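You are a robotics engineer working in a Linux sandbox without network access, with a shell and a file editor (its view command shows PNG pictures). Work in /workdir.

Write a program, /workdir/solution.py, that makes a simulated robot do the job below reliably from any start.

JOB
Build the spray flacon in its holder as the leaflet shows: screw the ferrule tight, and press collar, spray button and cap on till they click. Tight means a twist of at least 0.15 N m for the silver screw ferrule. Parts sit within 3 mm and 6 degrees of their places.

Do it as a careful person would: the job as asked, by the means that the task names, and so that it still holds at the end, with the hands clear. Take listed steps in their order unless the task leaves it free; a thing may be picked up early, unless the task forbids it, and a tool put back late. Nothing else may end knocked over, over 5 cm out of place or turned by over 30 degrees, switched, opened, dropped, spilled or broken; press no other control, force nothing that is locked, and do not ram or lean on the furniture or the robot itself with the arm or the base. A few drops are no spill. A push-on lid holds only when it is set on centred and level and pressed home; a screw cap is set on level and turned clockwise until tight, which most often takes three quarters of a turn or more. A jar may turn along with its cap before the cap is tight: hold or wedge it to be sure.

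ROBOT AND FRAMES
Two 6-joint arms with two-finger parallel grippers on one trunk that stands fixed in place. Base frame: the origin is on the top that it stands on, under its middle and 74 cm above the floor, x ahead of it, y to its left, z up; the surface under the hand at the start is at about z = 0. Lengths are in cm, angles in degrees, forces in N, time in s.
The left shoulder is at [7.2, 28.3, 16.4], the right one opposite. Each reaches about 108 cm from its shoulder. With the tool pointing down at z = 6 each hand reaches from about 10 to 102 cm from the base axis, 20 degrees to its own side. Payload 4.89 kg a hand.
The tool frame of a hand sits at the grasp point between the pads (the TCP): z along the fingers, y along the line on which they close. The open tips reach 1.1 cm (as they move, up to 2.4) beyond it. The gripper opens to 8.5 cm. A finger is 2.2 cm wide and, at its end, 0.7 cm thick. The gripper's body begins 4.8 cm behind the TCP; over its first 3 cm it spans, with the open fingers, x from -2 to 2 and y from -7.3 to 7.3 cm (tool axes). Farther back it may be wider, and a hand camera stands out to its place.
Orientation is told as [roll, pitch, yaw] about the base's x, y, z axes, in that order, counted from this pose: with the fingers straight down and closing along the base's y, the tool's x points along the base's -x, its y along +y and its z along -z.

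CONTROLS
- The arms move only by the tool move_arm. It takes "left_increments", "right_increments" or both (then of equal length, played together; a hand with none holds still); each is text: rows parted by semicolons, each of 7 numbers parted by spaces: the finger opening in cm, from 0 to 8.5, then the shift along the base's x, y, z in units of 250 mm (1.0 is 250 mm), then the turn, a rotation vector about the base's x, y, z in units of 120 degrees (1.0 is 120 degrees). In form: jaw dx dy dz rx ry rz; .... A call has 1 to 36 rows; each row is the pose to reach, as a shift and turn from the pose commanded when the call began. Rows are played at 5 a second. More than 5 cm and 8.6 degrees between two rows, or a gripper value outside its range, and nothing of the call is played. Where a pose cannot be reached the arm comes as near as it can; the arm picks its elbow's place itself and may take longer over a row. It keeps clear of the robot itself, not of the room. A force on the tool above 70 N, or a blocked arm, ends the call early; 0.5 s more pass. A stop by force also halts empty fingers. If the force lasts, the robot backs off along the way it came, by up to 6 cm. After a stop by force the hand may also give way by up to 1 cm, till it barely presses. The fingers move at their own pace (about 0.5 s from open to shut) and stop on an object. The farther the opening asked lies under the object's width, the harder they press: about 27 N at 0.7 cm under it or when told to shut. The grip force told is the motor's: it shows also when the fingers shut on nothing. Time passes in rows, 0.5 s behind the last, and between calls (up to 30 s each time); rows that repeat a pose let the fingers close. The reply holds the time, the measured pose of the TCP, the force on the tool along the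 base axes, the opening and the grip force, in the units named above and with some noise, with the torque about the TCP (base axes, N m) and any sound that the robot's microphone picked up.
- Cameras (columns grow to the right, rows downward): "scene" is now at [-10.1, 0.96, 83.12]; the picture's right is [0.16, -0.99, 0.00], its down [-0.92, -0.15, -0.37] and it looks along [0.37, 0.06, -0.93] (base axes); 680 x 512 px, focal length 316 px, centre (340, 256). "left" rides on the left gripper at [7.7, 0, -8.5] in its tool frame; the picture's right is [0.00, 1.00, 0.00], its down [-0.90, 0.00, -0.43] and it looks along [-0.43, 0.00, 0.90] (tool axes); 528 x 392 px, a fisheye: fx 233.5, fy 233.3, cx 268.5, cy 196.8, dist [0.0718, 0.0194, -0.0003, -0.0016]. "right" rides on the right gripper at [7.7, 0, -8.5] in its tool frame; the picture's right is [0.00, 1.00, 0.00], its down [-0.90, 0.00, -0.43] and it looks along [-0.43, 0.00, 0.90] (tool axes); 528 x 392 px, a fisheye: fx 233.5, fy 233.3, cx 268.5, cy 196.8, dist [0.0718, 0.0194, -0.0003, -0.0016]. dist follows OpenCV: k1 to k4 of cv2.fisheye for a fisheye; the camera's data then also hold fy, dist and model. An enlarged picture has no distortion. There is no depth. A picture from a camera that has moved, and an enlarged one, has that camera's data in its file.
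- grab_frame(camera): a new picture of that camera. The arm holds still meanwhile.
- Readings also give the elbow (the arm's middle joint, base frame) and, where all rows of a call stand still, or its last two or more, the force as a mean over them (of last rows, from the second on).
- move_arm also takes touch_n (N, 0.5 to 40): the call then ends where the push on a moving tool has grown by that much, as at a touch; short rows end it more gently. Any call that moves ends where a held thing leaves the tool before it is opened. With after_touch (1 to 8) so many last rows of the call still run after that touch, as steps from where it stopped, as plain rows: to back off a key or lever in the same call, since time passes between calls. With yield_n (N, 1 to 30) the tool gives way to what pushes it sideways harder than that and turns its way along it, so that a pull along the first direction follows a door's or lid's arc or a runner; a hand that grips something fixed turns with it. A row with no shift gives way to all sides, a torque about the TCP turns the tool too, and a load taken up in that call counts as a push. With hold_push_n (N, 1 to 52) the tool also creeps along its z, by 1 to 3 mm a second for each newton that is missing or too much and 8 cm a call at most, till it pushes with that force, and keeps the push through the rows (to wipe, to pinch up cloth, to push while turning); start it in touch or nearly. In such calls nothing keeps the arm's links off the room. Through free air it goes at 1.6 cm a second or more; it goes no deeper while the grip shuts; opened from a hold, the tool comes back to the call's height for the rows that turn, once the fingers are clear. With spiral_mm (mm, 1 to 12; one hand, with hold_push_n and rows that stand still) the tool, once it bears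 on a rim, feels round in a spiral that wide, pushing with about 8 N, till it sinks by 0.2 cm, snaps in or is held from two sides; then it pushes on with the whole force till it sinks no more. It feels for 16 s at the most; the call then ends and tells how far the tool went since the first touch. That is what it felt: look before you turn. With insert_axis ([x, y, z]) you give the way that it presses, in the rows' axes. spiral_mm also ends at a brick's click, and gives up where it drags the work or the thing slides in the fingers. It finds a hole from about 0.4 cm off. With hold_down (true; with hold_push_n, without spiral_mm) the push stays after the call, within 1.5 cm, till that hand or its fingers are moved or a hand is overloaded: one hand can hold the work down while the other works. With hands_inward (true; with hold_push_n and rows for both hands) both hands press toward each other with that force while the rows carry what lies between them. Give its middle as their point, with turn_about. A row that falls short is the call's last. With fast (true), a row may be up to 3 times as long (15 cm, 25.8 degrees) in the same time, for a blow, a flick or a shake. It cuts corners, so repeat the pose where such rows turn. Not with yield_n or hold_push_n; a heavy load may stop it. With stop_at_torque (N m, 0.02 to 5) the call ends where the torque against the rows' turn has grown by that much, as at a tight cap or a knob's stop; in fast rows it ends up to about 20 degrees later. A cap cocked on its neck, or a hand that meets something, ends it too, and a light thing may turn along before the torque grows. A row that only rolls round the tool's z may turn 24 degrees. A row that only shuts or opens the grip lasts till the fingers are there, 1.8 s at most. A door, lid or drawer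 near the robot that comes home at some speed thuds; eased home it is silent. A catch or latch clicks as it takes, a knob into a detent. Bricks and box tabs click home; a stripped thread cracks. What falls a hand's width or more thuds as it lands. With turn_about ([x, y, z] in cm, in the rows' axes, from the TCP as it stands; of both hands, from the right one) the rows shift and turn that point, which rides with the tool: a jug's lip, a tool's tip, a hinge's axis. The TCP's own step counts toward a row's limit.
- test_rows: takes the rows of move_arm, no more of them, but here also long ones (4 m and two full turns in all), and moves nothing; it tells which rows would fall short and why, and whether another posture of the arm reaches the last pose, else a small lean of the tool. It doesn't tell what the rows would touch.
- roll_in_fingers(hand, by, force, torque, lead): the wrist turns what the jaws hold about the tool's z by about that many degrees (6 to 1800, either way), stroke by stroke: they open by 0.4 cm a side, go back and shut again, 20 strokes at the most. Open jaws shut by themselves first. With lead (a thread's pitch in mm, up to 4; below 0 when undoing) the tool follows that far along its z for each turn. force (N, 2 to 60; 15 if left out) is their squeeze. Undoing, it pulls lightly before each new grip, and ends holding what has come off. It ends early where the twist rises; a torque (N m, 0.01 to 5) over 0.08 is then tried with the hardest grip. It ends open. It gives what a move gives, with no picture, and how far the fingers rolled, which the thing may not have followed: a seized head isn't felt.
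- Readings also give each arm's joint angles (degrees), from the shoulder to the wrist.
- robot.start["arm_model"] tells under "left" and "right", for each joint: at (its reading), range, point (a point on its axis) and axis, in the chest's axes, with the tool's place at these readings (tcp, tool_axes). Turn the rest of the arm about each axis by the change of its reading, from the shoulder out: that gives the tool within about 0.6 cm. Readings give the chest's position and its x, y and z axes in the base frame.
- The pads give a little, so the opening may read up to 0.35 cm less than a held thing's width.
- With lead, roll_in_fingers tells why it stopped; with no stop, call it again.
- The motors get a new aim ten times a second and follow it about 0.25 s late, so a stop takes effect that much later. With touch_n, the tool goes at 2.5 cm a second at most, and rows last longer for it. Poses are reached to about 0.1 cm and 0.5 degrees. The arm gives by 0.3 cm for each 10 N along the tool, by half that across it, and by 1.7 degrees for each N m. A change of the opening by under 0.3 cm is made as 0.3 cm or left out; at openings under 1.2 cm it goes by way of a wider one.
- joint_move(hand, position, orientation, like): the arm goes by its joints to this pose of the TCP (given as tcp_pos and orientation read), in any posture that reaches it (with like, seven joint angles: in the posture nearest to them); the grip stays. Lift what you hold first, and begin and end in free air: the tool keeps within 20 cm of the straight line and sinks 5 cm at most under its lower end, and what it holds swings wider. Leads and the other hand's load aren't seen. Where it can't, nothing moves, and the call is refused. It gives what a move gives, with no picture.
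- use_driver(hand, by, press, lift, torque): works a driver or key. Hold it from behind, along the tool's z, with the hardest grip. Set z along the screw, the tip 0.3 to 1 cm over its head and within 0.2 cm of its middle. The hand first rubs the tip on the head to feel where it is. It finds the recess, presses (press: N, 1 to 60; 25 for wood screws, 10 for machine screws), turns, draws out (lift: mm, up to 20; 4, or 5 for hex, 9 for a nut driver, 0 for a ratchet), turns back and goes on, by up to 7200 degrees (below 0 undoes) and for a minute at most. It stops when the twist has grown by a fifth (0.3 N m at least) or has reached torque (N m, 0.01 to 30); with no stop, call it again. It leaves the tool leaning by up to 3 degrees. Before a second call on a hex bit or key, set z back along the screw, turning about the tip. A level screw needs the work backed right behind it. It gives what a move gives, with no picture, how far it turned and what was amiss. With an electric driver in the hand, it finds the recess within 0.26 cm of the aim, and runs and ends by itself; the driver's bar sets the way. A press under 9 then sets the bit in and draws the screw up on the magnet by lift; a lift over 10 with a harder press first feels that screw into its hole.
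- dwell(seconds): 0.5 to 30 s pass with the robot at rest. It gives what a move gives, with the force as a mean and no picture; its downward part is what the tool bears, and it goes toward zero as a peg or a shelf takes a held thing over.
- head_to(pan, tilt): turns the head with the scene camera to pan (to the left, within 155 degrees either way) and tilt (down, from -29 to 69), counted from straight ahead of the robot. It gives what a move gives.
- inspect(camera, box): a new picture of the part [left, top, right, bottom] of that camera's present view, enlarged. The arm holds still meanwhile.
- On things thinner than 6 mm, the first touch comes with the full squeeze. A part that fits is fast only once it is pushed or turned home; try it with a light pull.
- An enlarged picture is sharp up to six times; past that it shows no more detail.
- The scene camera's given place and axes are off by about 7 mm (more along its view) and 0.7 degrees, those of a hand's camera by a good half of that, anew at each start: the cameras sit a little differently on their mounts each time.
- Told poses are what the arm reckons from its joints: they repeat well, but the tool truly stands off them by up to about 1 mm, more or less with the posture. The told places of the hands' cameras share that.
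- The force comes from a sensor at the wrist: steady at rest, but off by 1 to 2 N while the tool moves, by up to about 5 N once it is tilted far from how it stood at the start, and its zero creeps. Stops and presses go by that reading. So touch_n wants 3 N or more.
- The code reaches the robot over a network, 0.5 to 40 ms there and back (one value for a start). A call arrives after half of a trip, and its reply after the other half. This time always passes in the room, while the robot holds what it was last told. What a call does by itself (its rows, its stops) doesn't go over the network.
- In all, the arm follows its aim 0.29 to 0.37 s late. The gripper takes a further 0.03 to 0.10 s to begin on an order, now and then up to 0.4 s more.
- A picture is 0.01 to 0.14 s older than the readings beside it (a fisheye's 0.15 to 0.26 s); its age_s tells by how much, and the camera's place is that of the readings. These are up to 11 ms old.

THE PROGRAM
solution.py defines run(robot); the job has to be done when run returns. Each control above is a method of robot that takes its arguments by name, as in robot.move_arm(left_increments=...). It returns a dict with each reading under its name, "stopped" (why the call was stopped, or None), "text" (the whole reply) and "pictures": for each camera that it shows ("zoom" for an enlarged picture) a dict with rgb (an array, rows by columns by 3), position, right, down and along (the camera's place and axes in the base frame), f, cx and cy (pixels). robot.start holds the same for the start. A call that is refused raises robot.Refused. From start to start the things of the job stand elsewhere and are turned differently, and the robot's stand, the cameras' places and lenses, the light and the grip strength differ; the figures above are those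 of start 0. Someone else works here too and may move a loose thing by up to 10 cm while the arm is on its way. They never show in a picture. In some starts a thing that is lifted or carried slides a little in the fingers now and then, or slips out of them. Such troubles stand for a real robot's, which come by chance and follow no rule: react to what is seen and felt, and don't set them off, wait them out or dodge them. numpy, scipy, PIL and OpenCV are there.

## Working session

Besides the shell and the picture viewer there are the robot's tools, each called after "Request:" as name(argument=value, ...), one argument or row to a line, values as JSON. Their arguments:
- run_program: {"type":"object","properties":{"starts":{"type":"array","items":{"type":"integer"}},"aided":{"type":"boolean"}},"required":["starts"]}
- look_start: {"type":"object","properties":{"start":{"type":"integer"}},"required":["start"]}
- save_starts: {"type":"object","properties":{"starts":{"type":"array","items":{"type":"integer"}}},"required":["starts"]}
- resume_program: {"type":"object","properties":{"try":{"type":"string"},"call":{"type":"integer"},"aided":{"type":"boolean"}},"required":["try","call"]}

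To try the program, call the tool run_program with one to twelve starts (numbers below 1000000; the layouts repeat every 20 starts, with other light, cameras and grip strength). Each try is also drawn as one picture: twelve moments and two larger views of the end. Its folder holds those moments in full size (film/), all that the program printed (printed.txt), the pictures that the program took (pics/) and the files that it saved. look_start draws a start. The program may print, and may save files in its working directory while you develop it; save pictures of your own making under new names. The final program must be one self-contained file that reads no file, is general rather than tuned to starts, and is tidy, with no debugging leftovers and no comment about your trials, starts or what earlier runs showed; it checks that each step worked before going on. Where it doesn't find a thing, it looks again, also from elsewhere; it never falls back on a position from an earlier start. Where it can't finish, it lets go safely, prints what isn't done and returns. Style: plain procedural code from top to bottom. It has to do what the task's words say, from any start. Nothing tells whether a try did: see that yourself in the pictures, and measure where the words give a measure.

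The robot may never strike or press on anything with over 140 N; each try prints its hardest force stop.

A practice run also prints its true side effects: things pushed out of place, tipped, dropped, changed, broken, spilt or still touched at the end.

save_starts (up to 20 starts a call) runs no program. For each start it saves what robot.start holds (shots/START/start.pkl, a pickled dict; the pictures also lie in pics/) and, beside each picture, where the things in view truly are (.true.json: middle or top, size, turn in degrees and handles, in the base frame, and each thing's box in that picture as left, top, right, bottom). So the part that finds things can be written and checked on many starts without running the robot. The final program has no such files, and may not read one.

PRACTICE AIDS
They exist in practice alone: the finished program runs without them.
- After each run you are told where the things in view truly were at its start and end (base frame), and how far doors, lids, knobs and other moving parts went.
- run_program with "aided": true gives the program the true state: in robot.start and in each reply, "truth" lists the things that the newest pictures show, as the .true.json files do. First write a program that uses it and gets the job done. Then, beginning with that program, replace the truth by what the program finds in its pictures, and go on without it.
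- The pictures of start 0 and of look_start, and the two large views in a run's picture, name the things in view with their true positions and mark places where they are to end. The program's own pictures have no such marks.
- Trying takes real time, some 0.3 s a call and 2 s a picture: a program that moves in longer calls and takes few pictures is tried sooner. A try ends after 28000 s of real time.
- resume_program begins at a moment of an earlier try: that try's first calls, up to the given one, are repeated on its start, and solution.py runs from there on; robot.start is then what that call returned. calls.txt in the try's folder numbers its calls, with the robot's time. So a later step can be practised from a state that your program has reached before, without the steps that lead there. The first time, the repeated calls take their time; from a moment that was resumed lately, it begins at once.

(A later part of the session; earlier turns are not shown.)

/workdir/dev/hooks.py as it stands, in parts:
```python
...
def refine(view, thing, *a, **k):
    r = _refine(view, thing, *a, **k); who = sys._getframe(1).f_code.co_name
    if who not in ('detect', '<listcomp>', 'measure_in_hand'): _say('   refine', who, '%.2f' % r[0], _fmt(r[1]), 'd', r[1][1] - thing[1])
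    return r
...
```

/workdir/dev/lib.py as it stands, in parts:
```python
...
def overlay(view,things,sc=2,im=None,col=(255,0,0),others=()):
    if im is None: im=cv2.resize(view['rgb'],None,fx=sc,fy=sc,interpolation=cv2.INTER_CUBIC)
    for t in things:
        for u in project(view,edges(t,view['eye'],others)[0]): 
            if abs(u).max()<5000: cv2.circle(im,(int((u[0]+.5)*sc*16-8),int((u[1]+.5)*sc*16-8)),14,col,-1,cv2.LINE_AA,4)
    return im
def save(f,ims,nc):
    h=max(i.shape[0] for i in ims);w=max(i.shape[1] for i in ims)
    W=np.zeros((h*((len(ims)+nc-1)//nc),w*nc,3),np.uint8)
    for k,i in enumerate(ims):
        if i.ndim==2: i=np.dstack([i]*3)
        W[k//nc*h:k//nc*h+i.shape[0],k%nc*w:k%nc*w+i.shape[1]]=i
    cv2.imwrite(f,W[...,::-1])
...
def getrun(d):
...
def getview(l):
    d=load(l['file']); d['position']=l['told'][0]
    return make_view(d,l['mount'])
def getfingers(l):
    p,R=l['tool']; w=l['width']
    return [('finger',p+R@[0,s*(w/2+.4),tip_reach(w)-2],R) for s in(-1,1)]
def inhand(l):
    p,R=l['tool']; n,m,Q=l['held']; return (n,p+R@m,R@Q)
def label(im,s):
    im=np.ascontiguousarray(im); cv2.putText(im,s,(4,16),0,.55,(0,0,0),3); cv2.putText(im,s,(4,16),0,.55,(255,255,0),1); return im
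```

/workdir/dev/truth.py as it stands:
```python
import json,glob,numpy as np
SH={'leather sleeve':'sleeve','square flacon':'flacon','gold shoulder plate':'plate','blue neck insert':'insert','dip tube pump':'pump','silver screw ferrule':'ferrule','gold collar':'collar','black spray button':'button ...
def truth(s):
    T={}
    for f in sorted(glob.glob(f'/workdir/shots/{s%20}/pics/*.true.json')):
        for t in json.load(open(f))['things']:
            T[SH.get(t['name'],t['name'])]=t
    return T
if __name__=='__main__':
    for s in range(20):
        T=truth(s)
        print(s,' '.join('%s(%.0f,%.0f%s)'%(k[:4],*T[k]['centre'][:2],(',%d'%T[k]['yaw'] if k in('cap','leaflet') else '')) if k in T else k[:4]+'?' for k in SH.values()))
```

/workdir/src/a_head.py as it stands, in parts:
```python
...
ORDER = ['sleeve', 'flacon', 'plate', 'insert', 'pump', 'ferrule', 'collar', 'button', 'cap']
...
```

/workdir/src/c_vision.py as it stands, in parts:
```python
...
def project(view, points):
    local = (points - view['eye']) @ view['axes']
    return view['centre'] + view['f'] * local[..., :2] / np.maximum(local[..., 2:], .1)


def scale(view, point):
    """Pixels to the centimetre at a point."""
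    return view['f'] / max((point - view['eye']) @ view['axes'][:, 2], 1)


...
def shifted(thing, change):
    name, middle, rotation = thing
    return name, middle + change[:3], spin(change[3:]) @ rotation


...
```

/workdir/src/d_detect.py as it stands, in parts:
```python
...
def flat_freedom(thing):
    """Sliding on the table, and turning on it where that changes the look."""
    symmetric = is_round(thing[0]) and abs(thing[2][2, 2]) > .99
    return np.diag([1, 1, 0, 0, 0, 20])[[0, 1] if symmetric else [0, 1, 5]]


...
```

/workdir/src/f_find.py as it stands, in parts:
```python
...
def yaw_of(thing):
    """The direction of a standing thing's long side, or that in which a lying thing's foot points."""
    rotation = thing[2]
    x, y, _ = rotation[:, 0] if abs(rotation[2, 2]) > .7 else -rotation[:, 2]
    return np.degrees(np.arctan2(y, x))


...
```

```bash
cd /workdir && cat src/h_build.py; cat dev/hooks.py; cat dev/lib.py; cat build.sh dev/tr.sh
```

```text
# ---------------------------------------------------------------- building

def stack_top():
    return max([length('holder')] + [SEATS[name] + length(name) for name in STATE['built']])


def seated(name, yaw=None):
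    """The part at its place on what is built so far."""
    holder = THINGS['holder']
    shift, turned = STATE['lean']
    yaw = yaw_of(holder) + turned if yaw is None else yaw
    return name, np.r_[holder[1][:2] + shift, SEATS[name] + length(name) / 2], turn('z', yaw)


def built_things():
    return [THINGS[name] for name in ['holder'] + STATE['built']]


def placing_pose(name):
    """The hand's pose that puts the held part on its seat, turned as the leaflet shows it."""
    hand, target = STATE['hand'], seated(name)
    own = yaw_of(carried([0, 0, 0, 0, 0]))
    front = 180 + wrap(yaw_of(target) - 90, 180)
    if name == 'ferrule':
        yaws = [heading(hand, target[1]) + 150]
    elif name == 'button':
        yaws = front - own + np.array([0, 3, -3, 6, -6, 15, -15])
    elif name == 'cap':
        yaws = front - own + np.arange(0, 360, 60)
    elif is_round(name):
        yaws = np.arange(0, 360, 30)
    else:
        yaws = yaw_of(target) - own + np.array([0, 180])
    columns = obstacles('holder')
    options = []
    for rank, yaw in enumerate(yaws):
        yaw = within_wrist(hand, target[1], yaw)
        if yaw is not None:
            pose = pose_for(target[1], yaw)
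            cost = crowding(hand_balls(hand, raised(pose, 1), STATE['width'] + 1.4), columns)
            options.append((rank if name == 'button' else cost + abs(yaw - arm()['pose'][3]) / 1000, pose))
    return min(options, key=lambda option: option[0])[1]


def in_hand():
    position, rotation = measured()
    name, middle, turned = STATE['held']
    return name, position + rotation @ middle, rotation @ turned


def above_seat():
    """How far the held part's foot is above its seat."""
    name, middle, _ = in_hand()
    return middle[2] - length(name) / 2 - SEATS[name]


def measure_in_hand():
    """Corrects from a picture where the part sits in the fingers, in which it may have slid down."""
    position, rotation = measured()
    thing = name, middle, _ = in_hand()
    view = close_look(thing)
    freedom = [[*rotation[:, 1] / 10, 0, 0, 0], [0, 0, .5, 0, 0, 0]] + [[0, 0, 0, 0, 0, 3]] * (not is_round(name))
    others = fingers() + built_things()
    fits = [refine(view, shifted(thing, [0, 0, -slid, 0, 0, 0]), freedom, others) for slid in np.arange(0, 1.3, .25)]
    score, thing = max(fits, key=lambda fit: fit[0] - .05 * abs(fit[1][1][2] - middle[2]))
    if score > .3:
        STATE['held'] = name, (thing[1] - position) @ rotation, rotation.T @ thing[2]


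def sink(name):
    """Lowers the held part till it is borne; True if that is at its seat, or its catch or thread."""
    for force in (5, 9):
        move([raised(arm()['pose'], -above_seat() + CATCHES.get(name, 0) - .6)], step=.3, touch_n=force)
        if not still_held():
            return False
        if above_seat() < CATCHES.get(name, 0) + .2:
            return True
    measure_in_hand()
    return above_seat() < CATCHES.get(name, 0) + .2


def find_seat(name, yaw):
    """Sinks the held part onto its seat; where it catches on a rim, tries again beside that place."""
    for dx, dy in ((0, 0), (0, 0), (.1, 0), (-.1, 0), (0, .1), (0, -.1)):
        goal = pose_for(seated(name)[1] + [dx, dy, 0], yaw)
        glide([at_height(goal, arm()['pose'][2])])
        if sink(name):
            return True
        if not still_held():
            return False
        move([raised(arm()['pose'], .3)])
    move([at_height(pose_for(seated(name)[1], yaw), arm()['pose'][2])])
    move(hold=3, hold_push_n=8, spiral_mm=4)
    return still_held() and sink(name)


def press_home():
    """Presses the held part down till it clicks."""
    for force in (14, 24, 34):
        if not STATE['clicked'] and still_held():
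            move([raised(arm()['pose'], -max(above_seat(), 0) - .2 - force / STIFFNESS)], step=.2, touch_n=force)
    return STATE['clicked']


def stroke(by, **options):
    """Turns the gripped ferrule; how far it went clockwise, and whether the twist stopped it."""
    start = arm()['pose']
    move([start - [0, 0, 0, by, 0]], **options)
    return start[3] - arm()['pose'][3], 'torque' in str(STATE['reply']['stopped'])


def grip_afresh(wound):
    """Opens, winds the wrist that far anticlockwise from its middle and takes the ferrule again."""
    move(jaw=STATE['width'] + 1.4, hold=1)
    ferrule = shifted(seated('ferrule'), [0, 0, .2, 0, 0, 0])
    glide([grasp_pose(ferrule, heading(STATE['hand'], ferrule[1]) + wound, STATE['width'])], swing=20)
    move(jaw=0, hold=2)
    return holds(STATE['width'])


def screw_tight():
    """Turns the ferrule clockwise, stroke by stroke, till the twist is well over what tight asks."""
    turned, snug = 0, False
    for _ in range(12):
        if snug:
            more, stopped = stroke(90, swing=3, stop_at_torque=TIGHT)
        else:
            more, stopped = stroke(288, swing=8, hold_push_n=4, stop_at_torque=.08)
        turned += more
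        if snug and stopped:
            if turned > THREAD_ANGLE * .7:
                return True
            # Binding so early means that it is cocked: back it off till it lies level again.
            while turned > -45 and grip_afresh(-150):
                turned += min(-45, stroke(max(-288, -turned - 60), swing=8)[0])
            turned = 0
        snug = stopped and not snug
        if not grip_afresh(150):
            break
    let_go()
    raise RuntimeError('the ferrule does not get tight')


def put_on(name):
    """Sets the held part on its seat and makes it fast; True if that is done."""
    goal = placing_pose(name)
    if not travel(raised(goal, stack_top() - SEATS[name] + 1.5)) or not still_held():
        return False
    measure_in_hand()
    yaw = placing_pose(name)[3] if name == 'button' or not is_round(name) else goal[3]
    STATE['clicked'] = False
    if not find_seat(name, yaw):
        return False
    if name == 'ferrule':
        return screw_tight()
    return press_home() if name in CLICKING else True


def check_seat(name):
    """Looks at the part just let go; if it sits right, its place guides the next one."""
    expected, start = seated(name), arm()['pose']
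    for turned in (0, 90, -90):
        yaw = within_wrist(STATE['hand'], start, start[3] + turned)
        if turned and (yaw is None or not travel(np.r_[start[:3], yaw, 0])):
            continue
        others = built_things() + fingers()
        view = look(expected[1] + [0, 0, length(name) / 2 - 1], 70)
        thing = search(view, expected, .4, others=others)[1] if turned else expected
        score, thing = refine(view, thing, flat_freedom(thing), others)
        shift = thing[1][:2] - THINGS['holder'][1][:2]
        if score > .35 and np.linalg.norm(shift) < .33:
            STATE['lean'] = np.clip(shift, -.13, .13), wrap(yaw_of(thing) - yaw_of(THINGS['holder']), 180)
            return True
    return False


def put_aside():
    """Lifts the held part off the flacon and stands it on free table, the pump in its stand."""
    name = STATE['held'][0]
    move([raised(arm()['pose'], max(1, stack_top() + 1.5 - surface(carried(arm()['pose']))[:, 2].min()))], step=1.5)
    if not still_held():
        return
    if name == 'pump':
        goal = pose_for(pump_in_stand()[1], 0)
        travel(raised(goal, 9))
        move([goal], step=.4, touch_n=5)
        let_go()
        return
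    columns = obstacles()
    poses = [pose_for(np.array([x, y, length(name) / 2]), 0) for x in range(20, 45, 4) for y in range(-28, 29, 4)]
    poses.sort(key=lambda p: np.linalg.norm(p[:2] - arm()['pose'][:2]))
    set_down(next(p for p in poses if min(gap(np.array([[*p[:2], 0, 8.]]), c) for c in columns) > 0
                  and reachable(route(p))))
    if name in THINGS:
        THINGS[name] = name, np.r_[THINGS[name][1][:2], length(name) / 2], turn('z', yaw_of(THINGS[name]))


def mount(name):
    for _ in range(8):
        if not pick_up(name):
            continue
        if put_on(name):
            let_go()
            if check_seat(name):
                THINGS[name] = seated(name)
                STATE['built'].append(name)
                return
            raise RuntimeError('the %s does not sit right' % name)
        if still_held():
            put_aside()
    raise RuntimeError('the %s does not go on' % name)


def set_up(robot):
    start = robot.start
    THINGS.clear()
    STATE.update(robot=robot, reply=start, held=None, width=0, clicked=False, built=[],
                 lean=(np.zeros(2), 0), clutter=[np.zeros((0, 3))] * 2)
    for hand in ('left', 'right'):
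        STATE['hand'] = hand
        lens = start['pictures'][hand]
        camera = measured()[1].T @ np.c_[lens['right'], lens['down'], lens['along']], lens
        ARMS[hand] = {'jaw': 8.5, 'mount': np.zeros(6), 'camera': camera, 'offsets': [],
                      'base': np.add(start['arm_model'][hand]['point'][0], start['chest position'])[:2]}
        adopt_measured_pose()
        if hand == 'left':
            park()
    feet = [('mast', (0, 0))] + [('arm base', ARMS[hand]['base']) for hand in ARMS]
    STATE['own body'] = [surface((name, np.r_[xy, length(name) / 2], np.eye(3))) for name, xy in feet]
    move([at_height(arm()['pose'], 36)])


def run(robot):
    set_up(robot)
    try:
        survey()
        for name in ORDER:
            mount(name)
    except (RuntimeError, robot.Refused) as trouble:
        print('Stopped: %s.' % trouble)
        if still_held():
            put_aside()
    move([raised(arm()['pose'], 8)])
    missing = [name for name in ORDER if name not in STATE['built']]
    print('Not mounted: %s.' % ', '.join(missing) if missing else 'The flacon is built.')


# ================= DEV HOOKS =================
import pickle, time, sys, traceback
np.set_printoptions(suppress=True, linewidth=250, precision=2)
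LOG = []
def _t(): return '%6.1f' % STATE['reply'].get('t', 0)
def _say(*a): print(_t(), *a)
def _fmt(x):
    if isinstance(x, tuple) and len(x) == 3 and isinstance(x[0], str) and np.ndim(x[2]) == 2:
        return '%s@%s y%.1f t%.1f' % (x[0], np.round(x[1], 2), yaw_of(x), np.degrees(np.arccos(np.clip(x[2][2, 2], -1, 1))))
    if isinstance(x, (tuple, list)): return '(' + ', '.join(map(_fmt, x)) + ')'
    if isinstance(x, (float, np.floating)): return '%.2f' % x
    if isinstance(x, dict): return 'view'
    return str(x)
def _trace(name, args=False):
    f = globals()[name]
    def g(*a, **k):
        r = f(*a, **k)
        _say(name, _fmt(a) if args else '', '->', _fmt(r))
        return r
    globals()[name] = g
_move = move
def move(path=(), **k):
    n0 = STATE.get('calls', 0)
    r = _move(path, **k); R = STATE['reply']; h = STATE['hand']
    extra = [l[:200] for l in R['text'].split('\n') if not l.startswith(('t:', 'left_', 'right_', 'chest', 'head ', 'left joints', 'right joints', 'truth', 'stops so far'))]
    extra = [l.replace('the force on the tool changed by as much as was asked', 'TOUCH').replace("the commanded pose now lies on the row's line, as far along as the tool got", '') for l in extra]
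    _say('   mv', h[0], np.array(path[-1]) if len(path) else '', {a: b for a, b in k.items() if a not in ('hold', 'step', 'swing')}, '' if r else 'STOP', R[h + '_tcp_pos'], R[h + '_orientation'], 'F', R[h + '_wrist_force'], 'T', R[h + '_torque'][2], 'w', R[h + '_grip_width'], R[h + '_grip_force'], extra or '')
    return r
_look = look
def look(point, half):
    v = _look(point, half)
    LOG.append(dict(who=sys._getframe(2 if sys._getframe(1).f_code.co_name == 'close_look' else 1).f_code.co_name, told=v['told'], f=v['f'], centre=v['centre'], mount=arm()['mount'], hand=STATE['hand'], tool=measured(), width=float(reading('grip_width')),
                    things=dict(THINGS), held=STATE['held'], built=list(STATE['built']), lean=STATE['lean'], t=STATE['reply']['t'], truth=STATE.get('truth')))
    _say('look #%d' % (len(LOG) - 1), LOG[-1]['who'])
    return v
_refine = refine
def refine(view, thing, *a, **k):
    r = _refine(view, thing, *a, **k); who = sys._getframe(1).f_code.co_name
    if who not in ('detect', '<listcomp>', 'measure_in_hand'): _say('   refine', who, '%.2f' % r[0], _fmt(r[1]), 'd', r[1][1] - thing[1])
    return r
_reachable = reachable
def reachable(path):
    r = _reachable(path)
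    if not r: _say('   unreachable', STATE['hand'], path[-1])
    return r
for _n in TRACE: _trace(_n, True)
_mih = measure_in_hand
def measure_in_hand():
    a = in_hand(); _mih(); b = in_hand(); _say('   in hand', _fmt(b), 'd', b[1] - a[1], 'dyaw %.1f' % wrap(yaw_of(b) - yaw_of(a)), 'above %.2f' % above_seat(), [(t['centre'], t['tilt']) for t in STATE.get('truth') or [] if a[0] in t['name']])
_calibrate = calibrate
def calibrate():
    _calibrate(); _say('calibrated', STATE['hand'], np.round(arm()['mount'], 3), _fmt(arm()['holder']))
_run = run
def run(robot):
    inspect = robot.inspect
    class Spy:
        start = robot.start; Refused = robot.Refused
        def __getattr__(self, n):
            f = getattr(robot, n)
            def g(**k):
                r = f(**k)
                if n == 'inspect': STATE['truth'] = r.get('truth')
                return r
            return g
    t0 = time.time(); c0 = time.process_time()
    out = sys.stdout; sys.stdout = open('trace.txt', 'w')
    try: _run(Spy())
    except Exception: traceback.print_exc(file=sys.stdout); print('Stopped: CRASH', traceback.format_exc()[-300:].replace('\n', ' '))
    finally:
        sys.stdout.close(); sys.stdout = out
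        pickle.dump(dict(log=LOG, clutter=STATE['clutter']), open('log.pkl', 'wb'))
        print(''.join(l for l in open('trace.txt') if l.startswith(('Stopped', 'Not m', 'The fl'))).strip(), 'real %d cpu %d' % (time.time() - t0, time.process_time() - c0))
import sys,glob,json,pickle,time
sys.path.insert(0,'/workdir/dev')
from truth import truth
for f in sorted(glob.glob('/workdir/src/*.py')): exec(compile(open(f).read(),f,'exec'))
np.set_printoptions(suppress=True,linewidth=200,precision=3)
def load(f):
    d=json.load(open(f[:-4]+'.json')); d={k:(np.array(v) if isinstance(v,list) else v) for k,v in d.items()}
    d['rgb']=cv2.imread(f)[...,::-1].copy(); return d
def overlay(view,things,sc=2,im=None,col=(255,0,0),others=()):
    if im is None: im=cv2.resize(view['rgb'],None,fx=sc,fy=sc,interpolation=cv2.INTER_CUBIC)
    for t in things:
        for u in project(view,edges(t,view['eye'],others)[0]): 
            if abs(u).max()<5000: cv2.circle(im,(int((u[0]+.5)*sc*16-8),int((u[1]+.5)*sc*16-8)),14,col,-1,cv2.LINE_AA,4)
    return im
def save(f,ims,nc):
    h=max(i.shape[0] for i in ims);w=max(i.shape[1] for i in ims)
    W=np.zeros((h*((len(ims)+nc-1)//nc),w*nc,3),np.uint8)
    for k,i in enumerate(ims):
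        if i.ndim==2: i=np.dstack([i]*3)
        W[k//nc*h:k//nc*h+i.shape[0],k%nc*w:k%nc*w+i.shape[1]]=i
    cv2.imwrite(f,W[...,::-1])
def true_thing(n,t):
    R=turn('z',t['yaw'])
    if n=='cap' and t['tilt']>45: R=R@turn('y',-90)
    z={'cap':1.95,'pump':5.75}.get(n,length(n)/2)
    return (n,np.array([*t['centre'][:2],z]),R)
def getrun(d):
    d=glob.glob(f'/workdir/runs/{d}*')[0]
    L=pickle.load(open(d+'/log.pkl','rb'))['log']; F=sorted(glob.glob(d+'/pics/*_zoom.png'))[-len(L):]
    for l,f in zip(L,F): l['file']=f
    if '015_' in d:
        off=np.mean([l['told'][0]-(l['tool'][0]+l['tool'][1]@[7.7,0,-8.5]) for l in L],0)
        for l in L:
            l['told']=(l['told'][0]-off,l['told'][1])
            l['things']={k:(t[0],t[1]-off*[1,1,0],t[2]) for k,t in l['things'].items()}
    return L
def getview(l):
    d=load(l['file']); d['position']=l['told'][0]
    return make_view(d,l['mount'])
def getfingers(l):
    p,R=l['tool']; w=l['width']
    return [('finger',p+R@[0,s*(w/2+.4),tip_reach(w)-2],R) for s in(-1,1)]
def inhand(l):
    p,R=l['tool']; n,m,Q=l['held']; return (n,p+R@m,R@Q)
def label(im,s):
    im=np.ascontiguousarray(im); cv2.putText(im,s,(4,16),0,.55,(0,0,0),3); cv2.putText(im,s,(4,16),0,.55,(255,255,0),1); return im
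#!/bin/bash
cd /workdir
cat src/*.py > solution.py
if [ "$1" != "clean" ]; then
echo "TRACE=['best_sighting','choose_grasp','sight','nozzle_direction','foot_end_checked','sink','find_seat','press_home','screw_tight','put_on','check_seat','pick_up','search_for']" >> solution.py
cat dev/hooks.py >> solution.py; fi
python -m pyflakes solution.py 2>/dev/null | head; python -c "import ast;ast.parse(open('solution.py').read())"; wc -l solution.py
#!/bin/bash
# tr.sh run from to
f=$(ls -d /workdir/runs/$1*|head -1)/trace.txt
awk -v a=${2:-0} -v b=${3:-99999} '($1+0>=a && $1+0<=b)' $f | sed "s/stopped in row \([0-9]*\) ([a-z]* hand): /r\1 /; s/  */ /g; s/'touch_n'/t/; s/'hold_push_n'/push/; s/'stop_at_torque'/tq/; s/ {} / /; s/\[ /[/g; s/\. / /g; s/\.\]/]/g; s/ \]/]/g" | cut -c1-${4:-210}
```

```bash
cd /workdir && ls runs | tail -30; cat > dev/t8.py <<'E'
exec(open('/workdir/dev/lib.py').read())
run=sys.argv[1]; idx=[int(a) for a in sys.argv[2].split(',')]
L=getrun(run); ims=[]
for i in idx:
    l=L[i]; v=getview(l)
    ims.append(label(cv2.resize(v['rgb'],(500,500)),'%d %s'%(i,l['who'])))
save('/workdir/pics/t8.png',ims,min(3,len(ims)))
E
dev/tr.sh 019_start45 0 90 | grep -v " mv " | head -60
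```

```text
010_start0
011_start0
012_start0
013_start21
013_start22
013_start23
013_start25
013_start28
013_start29
013_start31
013_start33
013_start35
013_start38
014_start0
015_start40
016_start41
016_start42
016_start43
016_start44
017_start42
018_start41
018_start42
018_start43
018_start44
019_start42
019_start43
019_start44
019_start45
019_start46
019_start47
 10.1 look #0 overviews
 12.1 look #1 overviews
 14.8 look #2 overviews
 16.8 look #3 overviews
 16.8 best_sighting ((view, view, view, view), holder) -> holder@[24.3 1.71 1.18] y90.0 t0.0
 23.1 look #4 calibrate
 24.8 look #5 calibrate
 28.4 look #6 calibrate
 34.1 look #7 calibrate
 34.1 calibrated right [0.22 5.47 0.02 13.2 -0.35 -0.09] holder@[23.08 1.48 1.18] y90.1 t0.0
 34.1 best_sighting ((view, view, view, view), sleeve) -> sleeve@[5.1 22.04 1.78] y127.6 t0.0
 34.1 best_sighting ((view, view, view, view), cap) -> cap@[11.95 -31.97 1.95] y144.0 t90.0
 34.1 best_sighting ((view, view, view, view), plate) -> plate@[16.75 -13.26 0.6] y117.8 t0.0
 34.1 best_sighting ((view, view, view, view), collar) -> collar@[4.14 -18.06 1.55] y0.0 t0.0
 34.1 best_sighting ((view, view, view, view), insert) -> insert@[11.6 -5.07 0.75] y0.0 t0.0
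 34.1 best_sighting ((view, view, view, view), stand) -> stand@[27.84 15.39 3.88] y0.0 t0.0
 34.1 best_sighting ((view, view, view, view), flacon) -> None
 34.1 best_sighting ((view, view, view, view), ferrule) -> ferrule@[26.97 11.41 1.3] y0.0 t0.0
 34.1 best_sighting ((view, view, view, view), button) -> button@[6.14 8.62 0.66] y0.0 t0.0
 62.4 look #8 calibrate
 64.1 look #9 calibrate
 67.7 look #10 calibrate
 73.5 look #11 calibrate
 73.5 calibrated left [-0.06 0.5 0.19 0.64 -0.08 0.26] holder@[23.01 1.5 1.18] y90.0 t0.0
 88.3 choose_grasp (sleeve@[5.1 22.04 1.78] y127.6 t0.0) -> ([5.1 22.04 4.14 -52.38 0], 3.90)
Stopped: the sleeve does not go on.
Not mounted: sleeve, flacon, plate, insert, pump, ferrule, collar, button, cap.
```

View /workdir/start0/pics/000_scene.png

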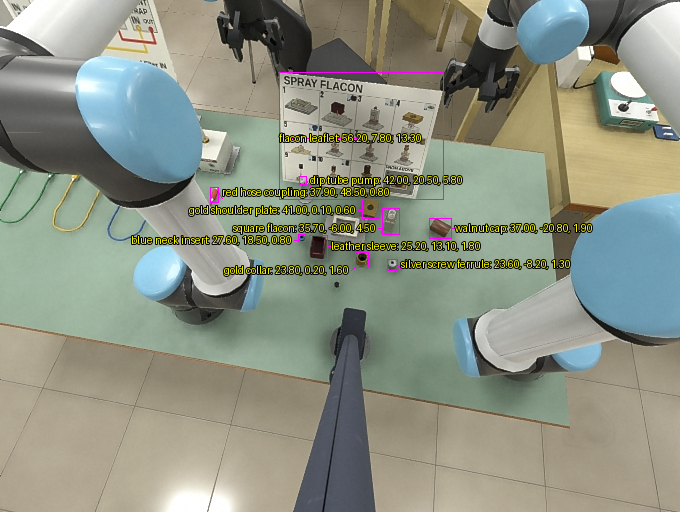

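```bash
cd /workdir && dev/tr.sh 019_start45 16 35 | head -30; python dev/t8.py 019_start45 4,5,6,7,26,28; grep -h calibrated runs/01[6-9]*/trace.txt
```

```text
 16.8 mv r [46 18 36 0 0] [46.04, 18.04, 36.01] [0.0, 0.1, 0.0] F [-0.8, 0.2, 0.2] T 0.01 w 8.53 0.0 
 16.8 look #3 overviews
 16.8 best_sighting ((view, view, view, view), holder) -> holder@[24.3 1.71 1.18] y90.0 t0.0
 23.1 mv r [22.3 -3.29 15 0 0] [22.31, -3.32, 15.04] [0.0, 0.0, 0.0] F [0.1, 0.2, 0.2] T 0.02 w 8.53 0.1 
 23.1 look #4 calibrate
 24.8 mv r [22.3 6.71 15 0 0] [22.3, 6.72, 15.03] [0.0, 0.0, 0.0] F [0.3, -0.2, 0.0] T -0.01 w 8.53 0.1 
 24.8 look #5 calibrate
 28.4 mv r [24.3 1.71 15 90 0] [24.35, 1.75, 14.99] [0.0, -0.1, 90.0] F [-0.1, 0.2, 0.4] T 0.02 w 8.53 0.0 
 28.4 look #6 calibrate
 34.1 mv r [24.3 1.71 15 -90 0] [24.3, 1.76, 15.0] [0.0, -0.1, -90.2] F [0.4, -0.2, -0.1] T -0.01 w 8.53 0.1 
 34.1 look #7 calibrate
 34.1 calibrated right [0.22 5.47 0.02 13.2 -0.35 -0.09] holder@[23.08 1.48 1.18] y90.1 t0.0
 34.1 best_sighting ((view, view, view, view), sleeve) -> sleeve@[5.1 22.04 1.78] y127.6 t0.0
 34.1 best_sighting ((view, view, view, view), cap) -> cap@[11.95 -31.97 1.95] y144.0 t90.0
 34.1 best_sighting ((view, view, view, view), plate) -> plate@[16.75 -13.26 0.6] y117.8 t0.0
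 34.1 best_sighting ((view, view, view, view), collar) -> collar@[4.14 -18.06 1.55] y0.0 t0.0
 34.1 best_sighting ((view, view, view, view), insert) -> insert@[11.6 -5.07 0.75] y0.0 t0.0
 34.1 best_sighting ((view, view, view, view), stand) -> stand@[27.84 15.39 3.88] y0.0 t0.0
 34.1 best_sighting ((view, view, view, view), flacon) -> None
 34.1 best_sighting ((view, view, view, view), ferrule) -> ferrule@[26.97 11.41 1.3] y0.0 t0.0
 34.1 best_sighting ((view, view, view, view), button) -> button@[6.14 8.62 0.66] y0.0 t0.0
  27.8 calibrated right [ 0.04  0.03  0.22 -0.11 -0.38 -0.36] holder@[32.95  6.53  1.18] y89.9 t0.0
  85.6 calibrated left [ 0.2  -0.01  0.36 -0.08 -0.17 -0.29] holder@[32.97  6.47  1.18] y89.8 t0.0
  29.0 calibrated right [ 0.22 -0.31 -0.27  0.01 -0.01  0.08] holder@[28.06 -3.51  1.18] y90.0 t0.0
  60.2 calibrated left [ 0.14 -0.06 -0.06  0.1   0.06 -0.02] holder@[28.05 -3.53  1.18] y90.2 t0.0
  27.4 calibrated right [ 0.11  0.07 -0.01  0.02  0.07 -0.08] holder@[27.94  6.53  1.18] y90.1 t0.0
  56.6 calibrated left [-0.02  0.1   0.19 -0.34  0.49 -0.08] holder@[27.89  6.5   1.18] y90.0 t0.0
  28.4 calibrated right [-0.21  0.01  0.31 -0.48  0.33 -0.42] holder@[27.98 -3.44  1.18] y90.1 t0.0
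  32.5 calibrated right [ 0.03  0.09  0.2  -0.   -0.34 -0.39] holder@[32.94  6.53  1.18] y89.9 t0.0
  72.0 calibrated left [ 0.21 -0.09  0.35 -0.25 -0.21 -0.5 ] holder@[32.97  6.49  1.18] y90.1 t0.0
  33.5 calibrated right [ 0.23 -0.28 -0.26  0.08 -0.03 -0.2 ] holder@[28.05 -3.52  1.18] y90.3 t0.0
  31.9 calibrated right [ 0.04  0.07 -0.04 -0.02  0.25 -0.  ] holder@[27.96  6.55  1.18] y90.0 t0.0
  70.9 calibrated left [ 0.07  0.07  0.2  -0.35  0.28 -0.06] holder@[27.9   6.49  1.18] y89.9 t0.0
  31.9 calibrated right [-0.16  0.04  0.29 -0.4   0.22 -0.35] holder@[27.97 -3.45  1.18] y90.0 t0.0
 135.0 calibrated left [ 0.17 -0.15  0.05  0.45 -0.37  0.23] holder@[28.3  -3.38  1.18] y90.1 t0.0
  33.8 calibrated right [ 0.25 -0.29 -0.25  0.04 -0.07  0.07] holder@[28.06 -3.51  1.18] y90.0 t0.0
  72.5 calibrated left [ 0.29 -0.02 -0.09  0.25 -0.29  0.18] holder@[28.01 -3.55  1.18] y89.9 t0.0
  31.4 calibrated right [ 0.1   0.04 -0.04 -0.06  0.11  0.06] holder@[27.95  6.55  1.18] y89.9 t0.0
  69.6 calibrated left [ 0.02  0.09  0.2  -0.37  0.4  -0.04] holder@[27.91  6.51  1.18] y89.9 t0.0
  32.4 calibrated right [-0.19  0.03  0.3  -0.42  0.28 -0.35] holder@[27.97 -3.45  1.18] y90.0 t0.0
  71.6 calibrated left [-0.07 -0.29 -0.04  0.56 -0.25  0.19] holder@[28.09 -3.57  1.18] y90.1 t0.0
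  34.1 calibrated right [ 0.22  5.47  0.02 13.2  -0.35 -0.09] holder@[23.08  1.48  1.18] y90.1 t0.0
  73.5 calibrated left [-0.06  0.5   0.19  0.64 -0.08  0.26] holder@[23.01  1.5   1.18] y90.0 t0.0
  33.2 calibrated right [-0.01 -0.42 -0.73 -0.26  0.21 -0.06] holder@[38.02 -3.53  1.18] y89.9 t0.0
  73.7 calibrated left [-0.07 -0.2  -0.83 -0.09 -0.55 -0.43] holder@[38.04 -3.53  1.18] y90.2 t0.0
  32.4 calibrated right [ 0.01 -0.36 -0.49  0.15  0.54 -0.3 ] holder@[37.98  1.5   1.18] y90.2 t0.0
  73.0 calibrated left [ 0.02 -0.01 -0.26  0.14 -0.08 -0.16] holder@[37.96  1.56  1.18] y90.2 t0.0
```

View /workdir/pics/t8.png

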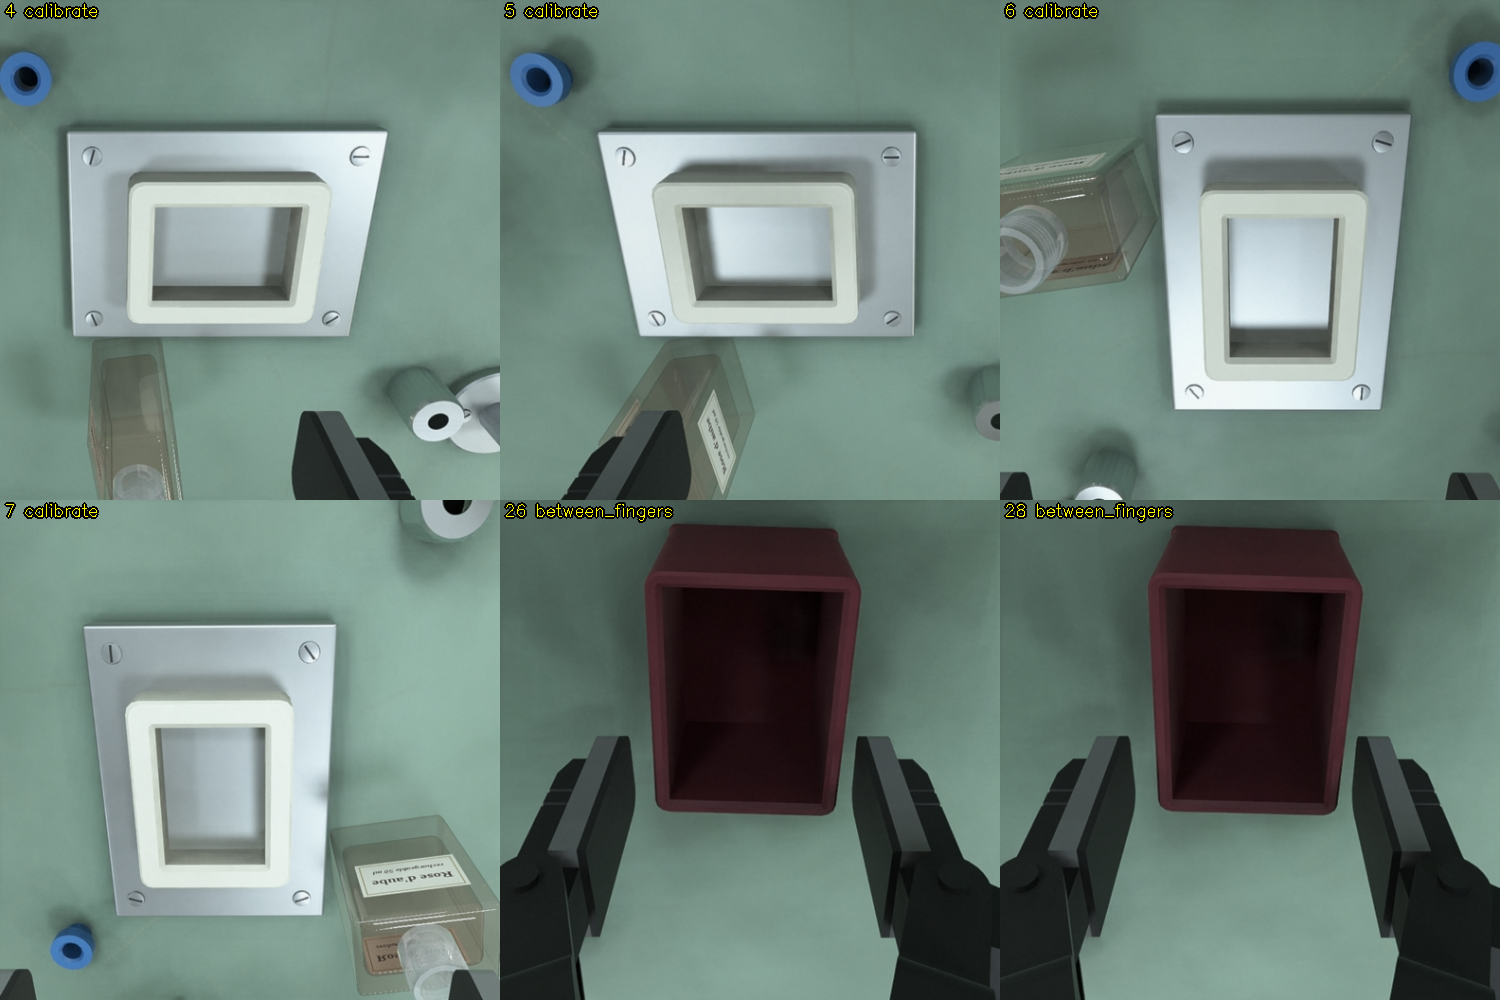

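```bash
cd /workdir && cat > dev/t9.py <<'E'
exec(open('/workdir/dev/lib.py').read())
import collections
rng=np.random.default_rng(0)
S=collections.defaultdict(list); W=collections.defaultdict(list)
for run in sys.argv[1].split(','):
    L=getrun(run); last=None
    for i,l in enumerate(L):
        if l['who']!='between_fingers': continue
        p=l['tool'][0]
        name=min((n for n in l['things'] if n in ORDER and n not in l['built']),key=lambda n:np.linalg.norm(l['things'][n][1][:2]-p[:2]))
        if last==name and name!='cap': continue
        last=name
        v=getview(l); th=l['things'][name]
        oth=[t for n,t in l['things'].items() if n not in(name,'stand')]+getfingers(l)
        s,t=refine(v,th,flat_freedom(th),oth)
        ws=[]
        for d in (.5,1,2):
            a=rng.uniform(0,6.3); t2=shifted(th,[d*np.cos(a),d*np.sin(a),0,0,0,0])
            s2,t3=refine(v,t2,flat_freedom(th),oth)
            if np.linalg.norm(t3[1]-t[1])>.15: ws.append(s2)
        S[name].append(s); W[name]+=ws
for n in S: print(n,np.round(sorted(S[n]),2),'wrong',np.round(sorted(W[n])[::-1][:6],2))
E
python dev/t9.py 018_start41,019_start42,019_start43,019_start44,019_start45,019_start46,019_start47; python dev/t8.py 019_start47 40,41,42
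```

```text
sleeve [0.27 0.71 0.71 0.72 0.72 0.74] wrong [0.32 0.28 0.27 0.25 0.24 0.13]
flacon [0.54 0.56 0.56 0.56 0.56] wrong [0.18 0.18 0.16 0.15 0.13 0.13]
plate [0.73 0.8  0.8  0.83 0.84] wrong [0.3  0.27 0.25 0.2  0.15 0.14]
insert [0.8  0.81 0.83 0.84 0.88] wrong [0.22 0.12 0.11 0.1  0.09 0.08]
pump [0.07 0.14 0.14 0.32 0.46] wrong [0.15 0.12 0.08 0.07 0.07 0.07]
ferrule [0.72 0.73 0.79 0.82] wrong [0.19 0.16 0.15 0.14 0.14 0.12]
collar [0.76 0.77 0.78 0.82] wrong [0.32 0.28 0.28 0.26 0.2  0.15]
button [0.76 0.79 0.81 0.86] wrong [0.34 0.27 0.18 0.01 0.01 0.  ]
cap [0.54 0.66 0.66 0.68 0.71] wrong [0.17 0.15 0.13 0.12 0.11 0.11]
```

View /workdir/pics/t8.png

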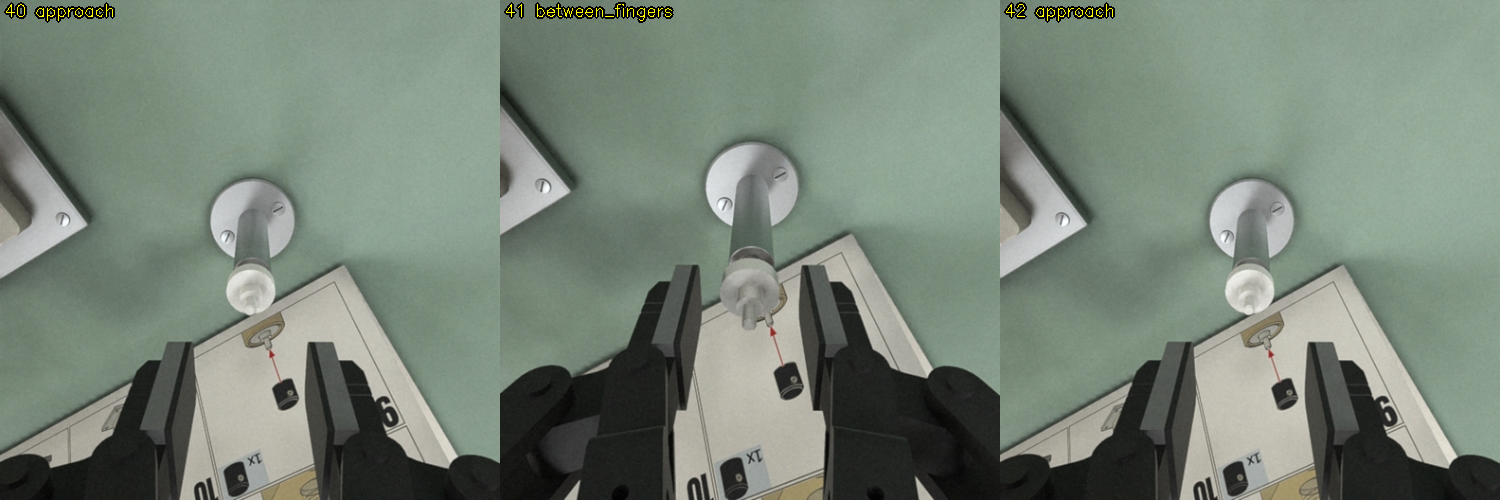

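```bash
cd /workdir && sed -i "s/if n not in(name,'stand')/if n!=name/" dev/t9.py && python dev/t9.py 018_start41,019_start42,019_start43,019_start44,019_start46,019_start47 | grep pump; dev/tr.sh 019_start45 80 150 | head -40; cat > dev/t10.py <<'E'
exec(open('/workdir/dev/lib.py').read())
ims=[]
for a in sys.argv[1:]:
    run,i,name=a.split(':'); l=getrun(run)[int(i)]; v=getview(l); 
    th=inhand(l) if l['held'] and l['held'][0]==name else l['things'][name]
    oth=[t for n,t in l['things'].items() if n!=name]+getfingers(l)
    s,t=refine(v,th,flat_freedom(th),oth); print(a,s,th[1],t[1],yaw_of(t),[(x['name'],x['centre']) for x in l['truth'] or [] if name in x['name']])
    im=overlay(v,[t],sc=700/v['rgb'].shape[0],others=oth)
    ims.append(label(im,a))
save('/workdir/pics/t10.png',ims,min(2,len(ims)))
E
python dev/t10.py 019_start45:26:sleeve 019_start47:41:pump
```

```text
pump [0.09 0.16 0.55 0.56 0.63] wrong [0.13 0.12 0.12 0.11 0.09 0.08]
 83.8 mv l [-19.93 86.76 40 135 0] [-19.98, 86.76, 39.97] [0.0, 0.0, 135.1] F [0.8, -0.6, 0.7] T -0.01 w 8.53 0.1 
 88.3 mv r [42.52 -41.13 40 -20 0] [42.5, -41.13, 39.99] [0.0, -0.1, -19.9] F [-0.1, -0.5, 0.0] T 0.01 w 8.53 0.0 
 88.3 choose_grasp (sleeve@[5.1 22.04 1.78] y127.6 t0.0) -> ([5.1 22.04 4.14 -52.38 0], 3.90)
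 94.2 mv r [5.1 22.04 9.05 -52.38 0] [5.08, 22.08, 9.1] [0.0, 0.2, -52.4] F [-0.1, -0.1, 0.2] T 0.01 w 5.33 0.1 
 94.2 look #12 approach
 94.2 refine sight 0.03 sleeve@[5.15 21.66 1.78] y123.6 t0.0 d [-0.06 -0.04 0]
 94.2 sight (view, sleeve) -> None
 98.3 mv r [5.1 22.04 28 0 0] [5.06, 22.03, 28.01] [0.2, 0.0, 0.2] F [0.2, -0.2, -0.3] T 0.01 w 8.53 0.0 
 98.3 look #13 overviews
 98.3 best_sighting ((view), sleeve) -> sleeve@[8.26 21.39 1.78] y127.7 t0.0
 98.3 search_for (sleeve, [5.1 22.04 1.77]) -> None
 98.3 choose_grasp (sleeve@[8.26 21.39 1.78] y127.7 t0.0) -> ([8.26 21.39 4.14 -52.33 0], 3.90)
 102.5 mv r [8.26 21.39 9.05 -52.33 0] [8.28, 21.31, 8.99] [0.0, 0.0, -52.5] F [0.3, -0.2, 0.6] T 0.03 w 5.33 0.1 
 102.5 look #14 approach
 102.5 refine sight 0.09 sleeve@[9.04 22.22 1.78] y132.4 t0.0 d [-0.02 0.04 0]
 102.5 sight (view, sleeve) -> sleeve@[11.28 19.98 1.78] y126.8 t0.0
 102.5 choose_grasp (sleeve@[11.28 19.98 1.78] y126.8 t0.0) -> ([11.28 19.98 4.14 -53.21 0], 3.90)
 104.6 mv r [11.28 19.98 9.05 -53.21 0] [11.24, 19.98, 9.03] [0.0, 0.1, -53.0] F [0.0, -0.1, 0.1] T 0.02 w 5.33 0.0 
 104.6 look #15 approach
 104.6 refine sight 0.50 sleeve@[11.64 19.33 1.78] y128.4 t0.0 d [0.02 -0.07 0]
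 104.6 sight (view, sleeve) -> sleeve@[11.64 19.33 1.78] y128.4 t0.0
 106.2 mv r [11.64 19.33 6.39 -51.59 0] [11.62, 19.39, 6.39] [-0.1, 0.0, -51.8] F [0.1, -0.1, 0.4] T 0.03 w 5.33 0.1 
 108.3 mv r [11.64 19.33 4.14 -51.59 0] {t: 6} [11.69, 19.34, 4.15] [-0.1, 0.0, -51.8] F [0.5, -0.1, 0.4] T 0.01 w 5.33 0.1 
 108.3 look #16 between_fingers
 108.3 refine between_fingers 0.27 sleeve@[11.65 19.36 1.78] y129.1 t0.0 d [0.01 0.03 0]
 109.3 mv r [11.64 19.33 8.39 -51.59 0] [11.69, 19.31, 8.38] [0.0, 0.0, -51.8] F [0.1, -0.4, -0.3] T -0.01 w 5.33 0.1 
 109.3 pick_up (sleeve) -> False
 109.3 choose_grasp (sleeve@[11.64 19.33 1.78] y128.4 t0.0) -> ([11.64 19.33 4.14 -51.59 0], 3.90)
 110.7 mv r [11.64 19.33 9.05 -51.59 0] [11.67, 19.31, 9.04] [-0.1, 0.0, -51.8] F [0.1, -0.2, -0.3] T 0.02 w 5.33 0.1 
 110.7 look #17 approach
 110.7 refine sight 0.65 sleeve@[11.64 19.4 1.78] y128.4 t0.0 d [0.01 -0.05 0]
 110.7 sight (view, sleeve) -> sleeve@[11.64 19.4 1.78] y128.4 t0.0
 112.2 mv r [11.64 19.4 6.39 -51.62 0] [11.69, 19.43, 6.38] [-0.1, 0.0, -51.8] F [0.4, -0.3, 1.0] T 0.01 w 5.33 0.0 
 114.3 mv r [11.64 19.4 4.14 -51.62 0] {t: 6} [11.7, 19.39, 4.16] [-0.1, 0.0, -51.8] F [0.3, -0.3, 0.9] T 0.02 w 5.33 0.0 
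 114.3 look #18 between_fingers
 114.3 refine between_fingers 0.27 sleeve@[11.61 19.4 1.78] y128.9 t0.0 d [-0.03 -0 0]
 115.4 mv r [11.64 19.4 8.39 -51.62 0] [11.69, 19.4, 8.35] [0.0, 0.0, -51.8] F [0.0, -0.5, 0.0] T -0.01 w 5.33 0.1 
 115.4 pick_up (sleeve) -> False
 115.4 choose_grasp (sleeve@[11.64 19.4 1.78] y128.4 t0.0) -> ([11.64 19.4 4.14 -51.62 0], 3.90)
 116.8 mv r [11.64 19.4 9.05 -51.62 0] [11.72, 19.41, 9.08] [-0.1, 0.0, -51.8] F [0.4, -0.1, 0.0] T 0.0 w 5.33 0.0 
019_start45:26:sleeve 0.2473764601388002 [11.68  19.404  1.775] [11.669 19.424  1.775] 129.0281555907427 [('leather sleeve', [10.2, 21.6, 1.8])]
019_start47:41:pump 0.18539756943518393 [47.112 15.446  5.75 ] [47.065 15.453  5.75 ] 0.0 [('dip tube pump', [47.0, 15.5, 5.8])]
```

View /workdir/pics/t10.png

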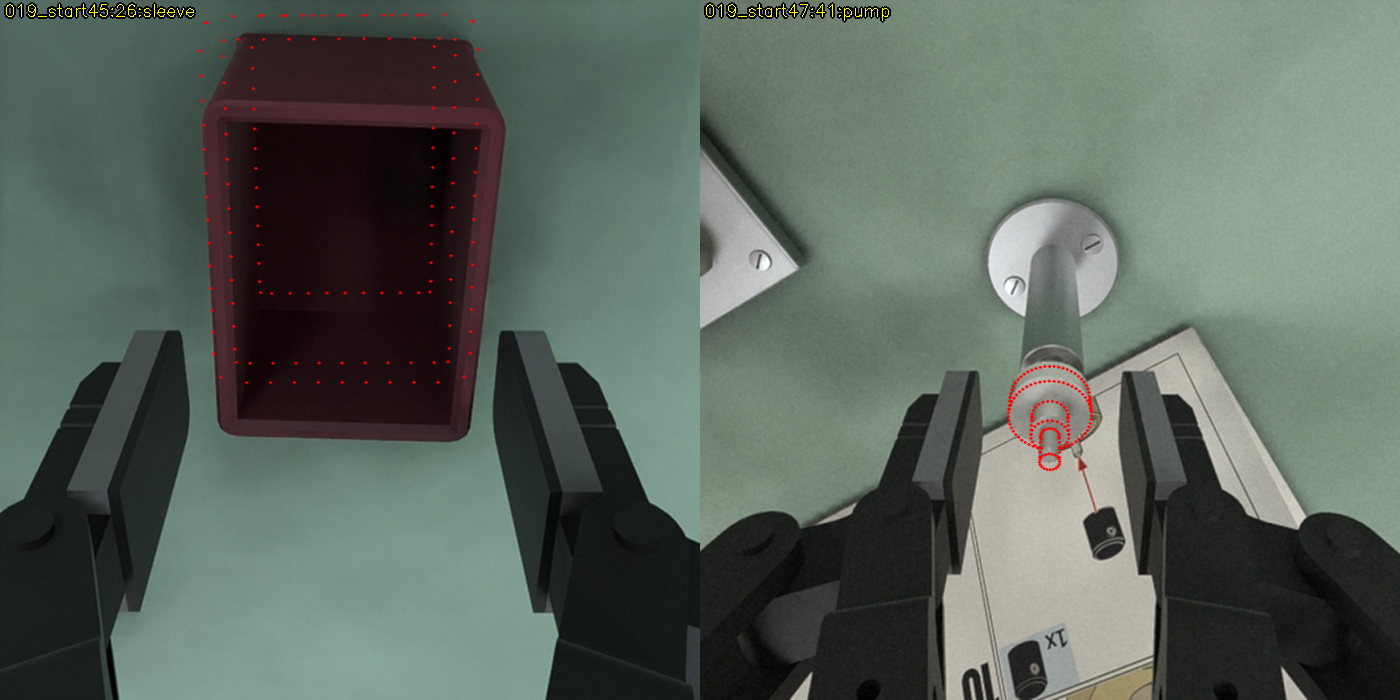

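```bash
cd /workdir && cat > dev/t11.py <<'E'
exec(open('/workdir/dev/lib.py').read())
name=sys.argv[1]; who=sys.argv[2]; ims=[]; half=float(sys.argv[4]) if len(sys.argv)>4 else 2.5
for run in sys.argv[3].split(','):
    L=getrun(run)
    for i,l in enumerate(L):
        if l['who']!=who: continue
        nxt=next((n for n in ORDER if n not in l['built']),None)
        if nxt!=name: continue
        v=getview(l); th=inhand(l) if l['held'] else l['things'][name]
        oth=[t for n,t in l['things'].items() if n!=name]+getfingers(l)
        if l['held']:
            R=l['tool'][1]; fr=[[*R[:,1]/10,0,0,0],[0,0,.5,0,0,0]]
        else: fr=flat_freedom(th)
        s,t=refine(v,th,fr,oth); print(run,i,'%.2f'%s,t[1]-th[1])
        c=t[1]+[0,0,3.3 if name=='pump' else 0]; u=project(v,c); h=half*scale(v,c); k=380/(2*h)
        im=overlay(v,[t],sc=k,others=oth); x,y=(u*k).astype(int)
        im=cv2.copyMakeBorder(im,190,190,190,190,0)[y:y+380,x:x+380]
        ims.append(label(im,'%s %d %.2f'%(run[-2:],i,s))); break
save('/workdir/pics/t11.png',ims,min(4,len(ims)))
E
python dev/t11.py pump between_fingers 018_start41,019_start42,019_start43,019_start44,019_start46,019_start47 && cp pics/t11.png pics/t11a.png; python dev/t11.py pump measure_in_hand 018_start41,019_start42,019_start43,019_start44,019_start46; python -c "
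import cv2,numpy as np
a=cv2.imread('/workdir/pics/t11a.png');b=cv2.imread('/workdir/pics/t11.png');cv2.imwrite('/workdir/pics/t11.png',np.vstack([a,b]))"
```

```text
019_start42 29 0.63 [-0.01   0.007  0.   ]
019_start43 29 0.55 [-0.01  -0.021  0.   ]
019_start44 29 0.56 [-0.116  0.069  0.   ]
019_start46 30 0.09 [ 0.004 -0.038  0.   ]
019_start47 29 0.16 [ 0.018 -0.05   0.   ]
018_start41 25 0.48 [-0.016  0.009  0.074]
019_start42 30 0.56 [ 0.014 -0.    -0.03 ]
019_start43 30 0.52 [ 0.003 -0.005  0.008]
019_start44 32 0.44 [-0.025  0.     0.064]
019_start46 37 0.52 [-0.025 -0.043 -0.041]
```

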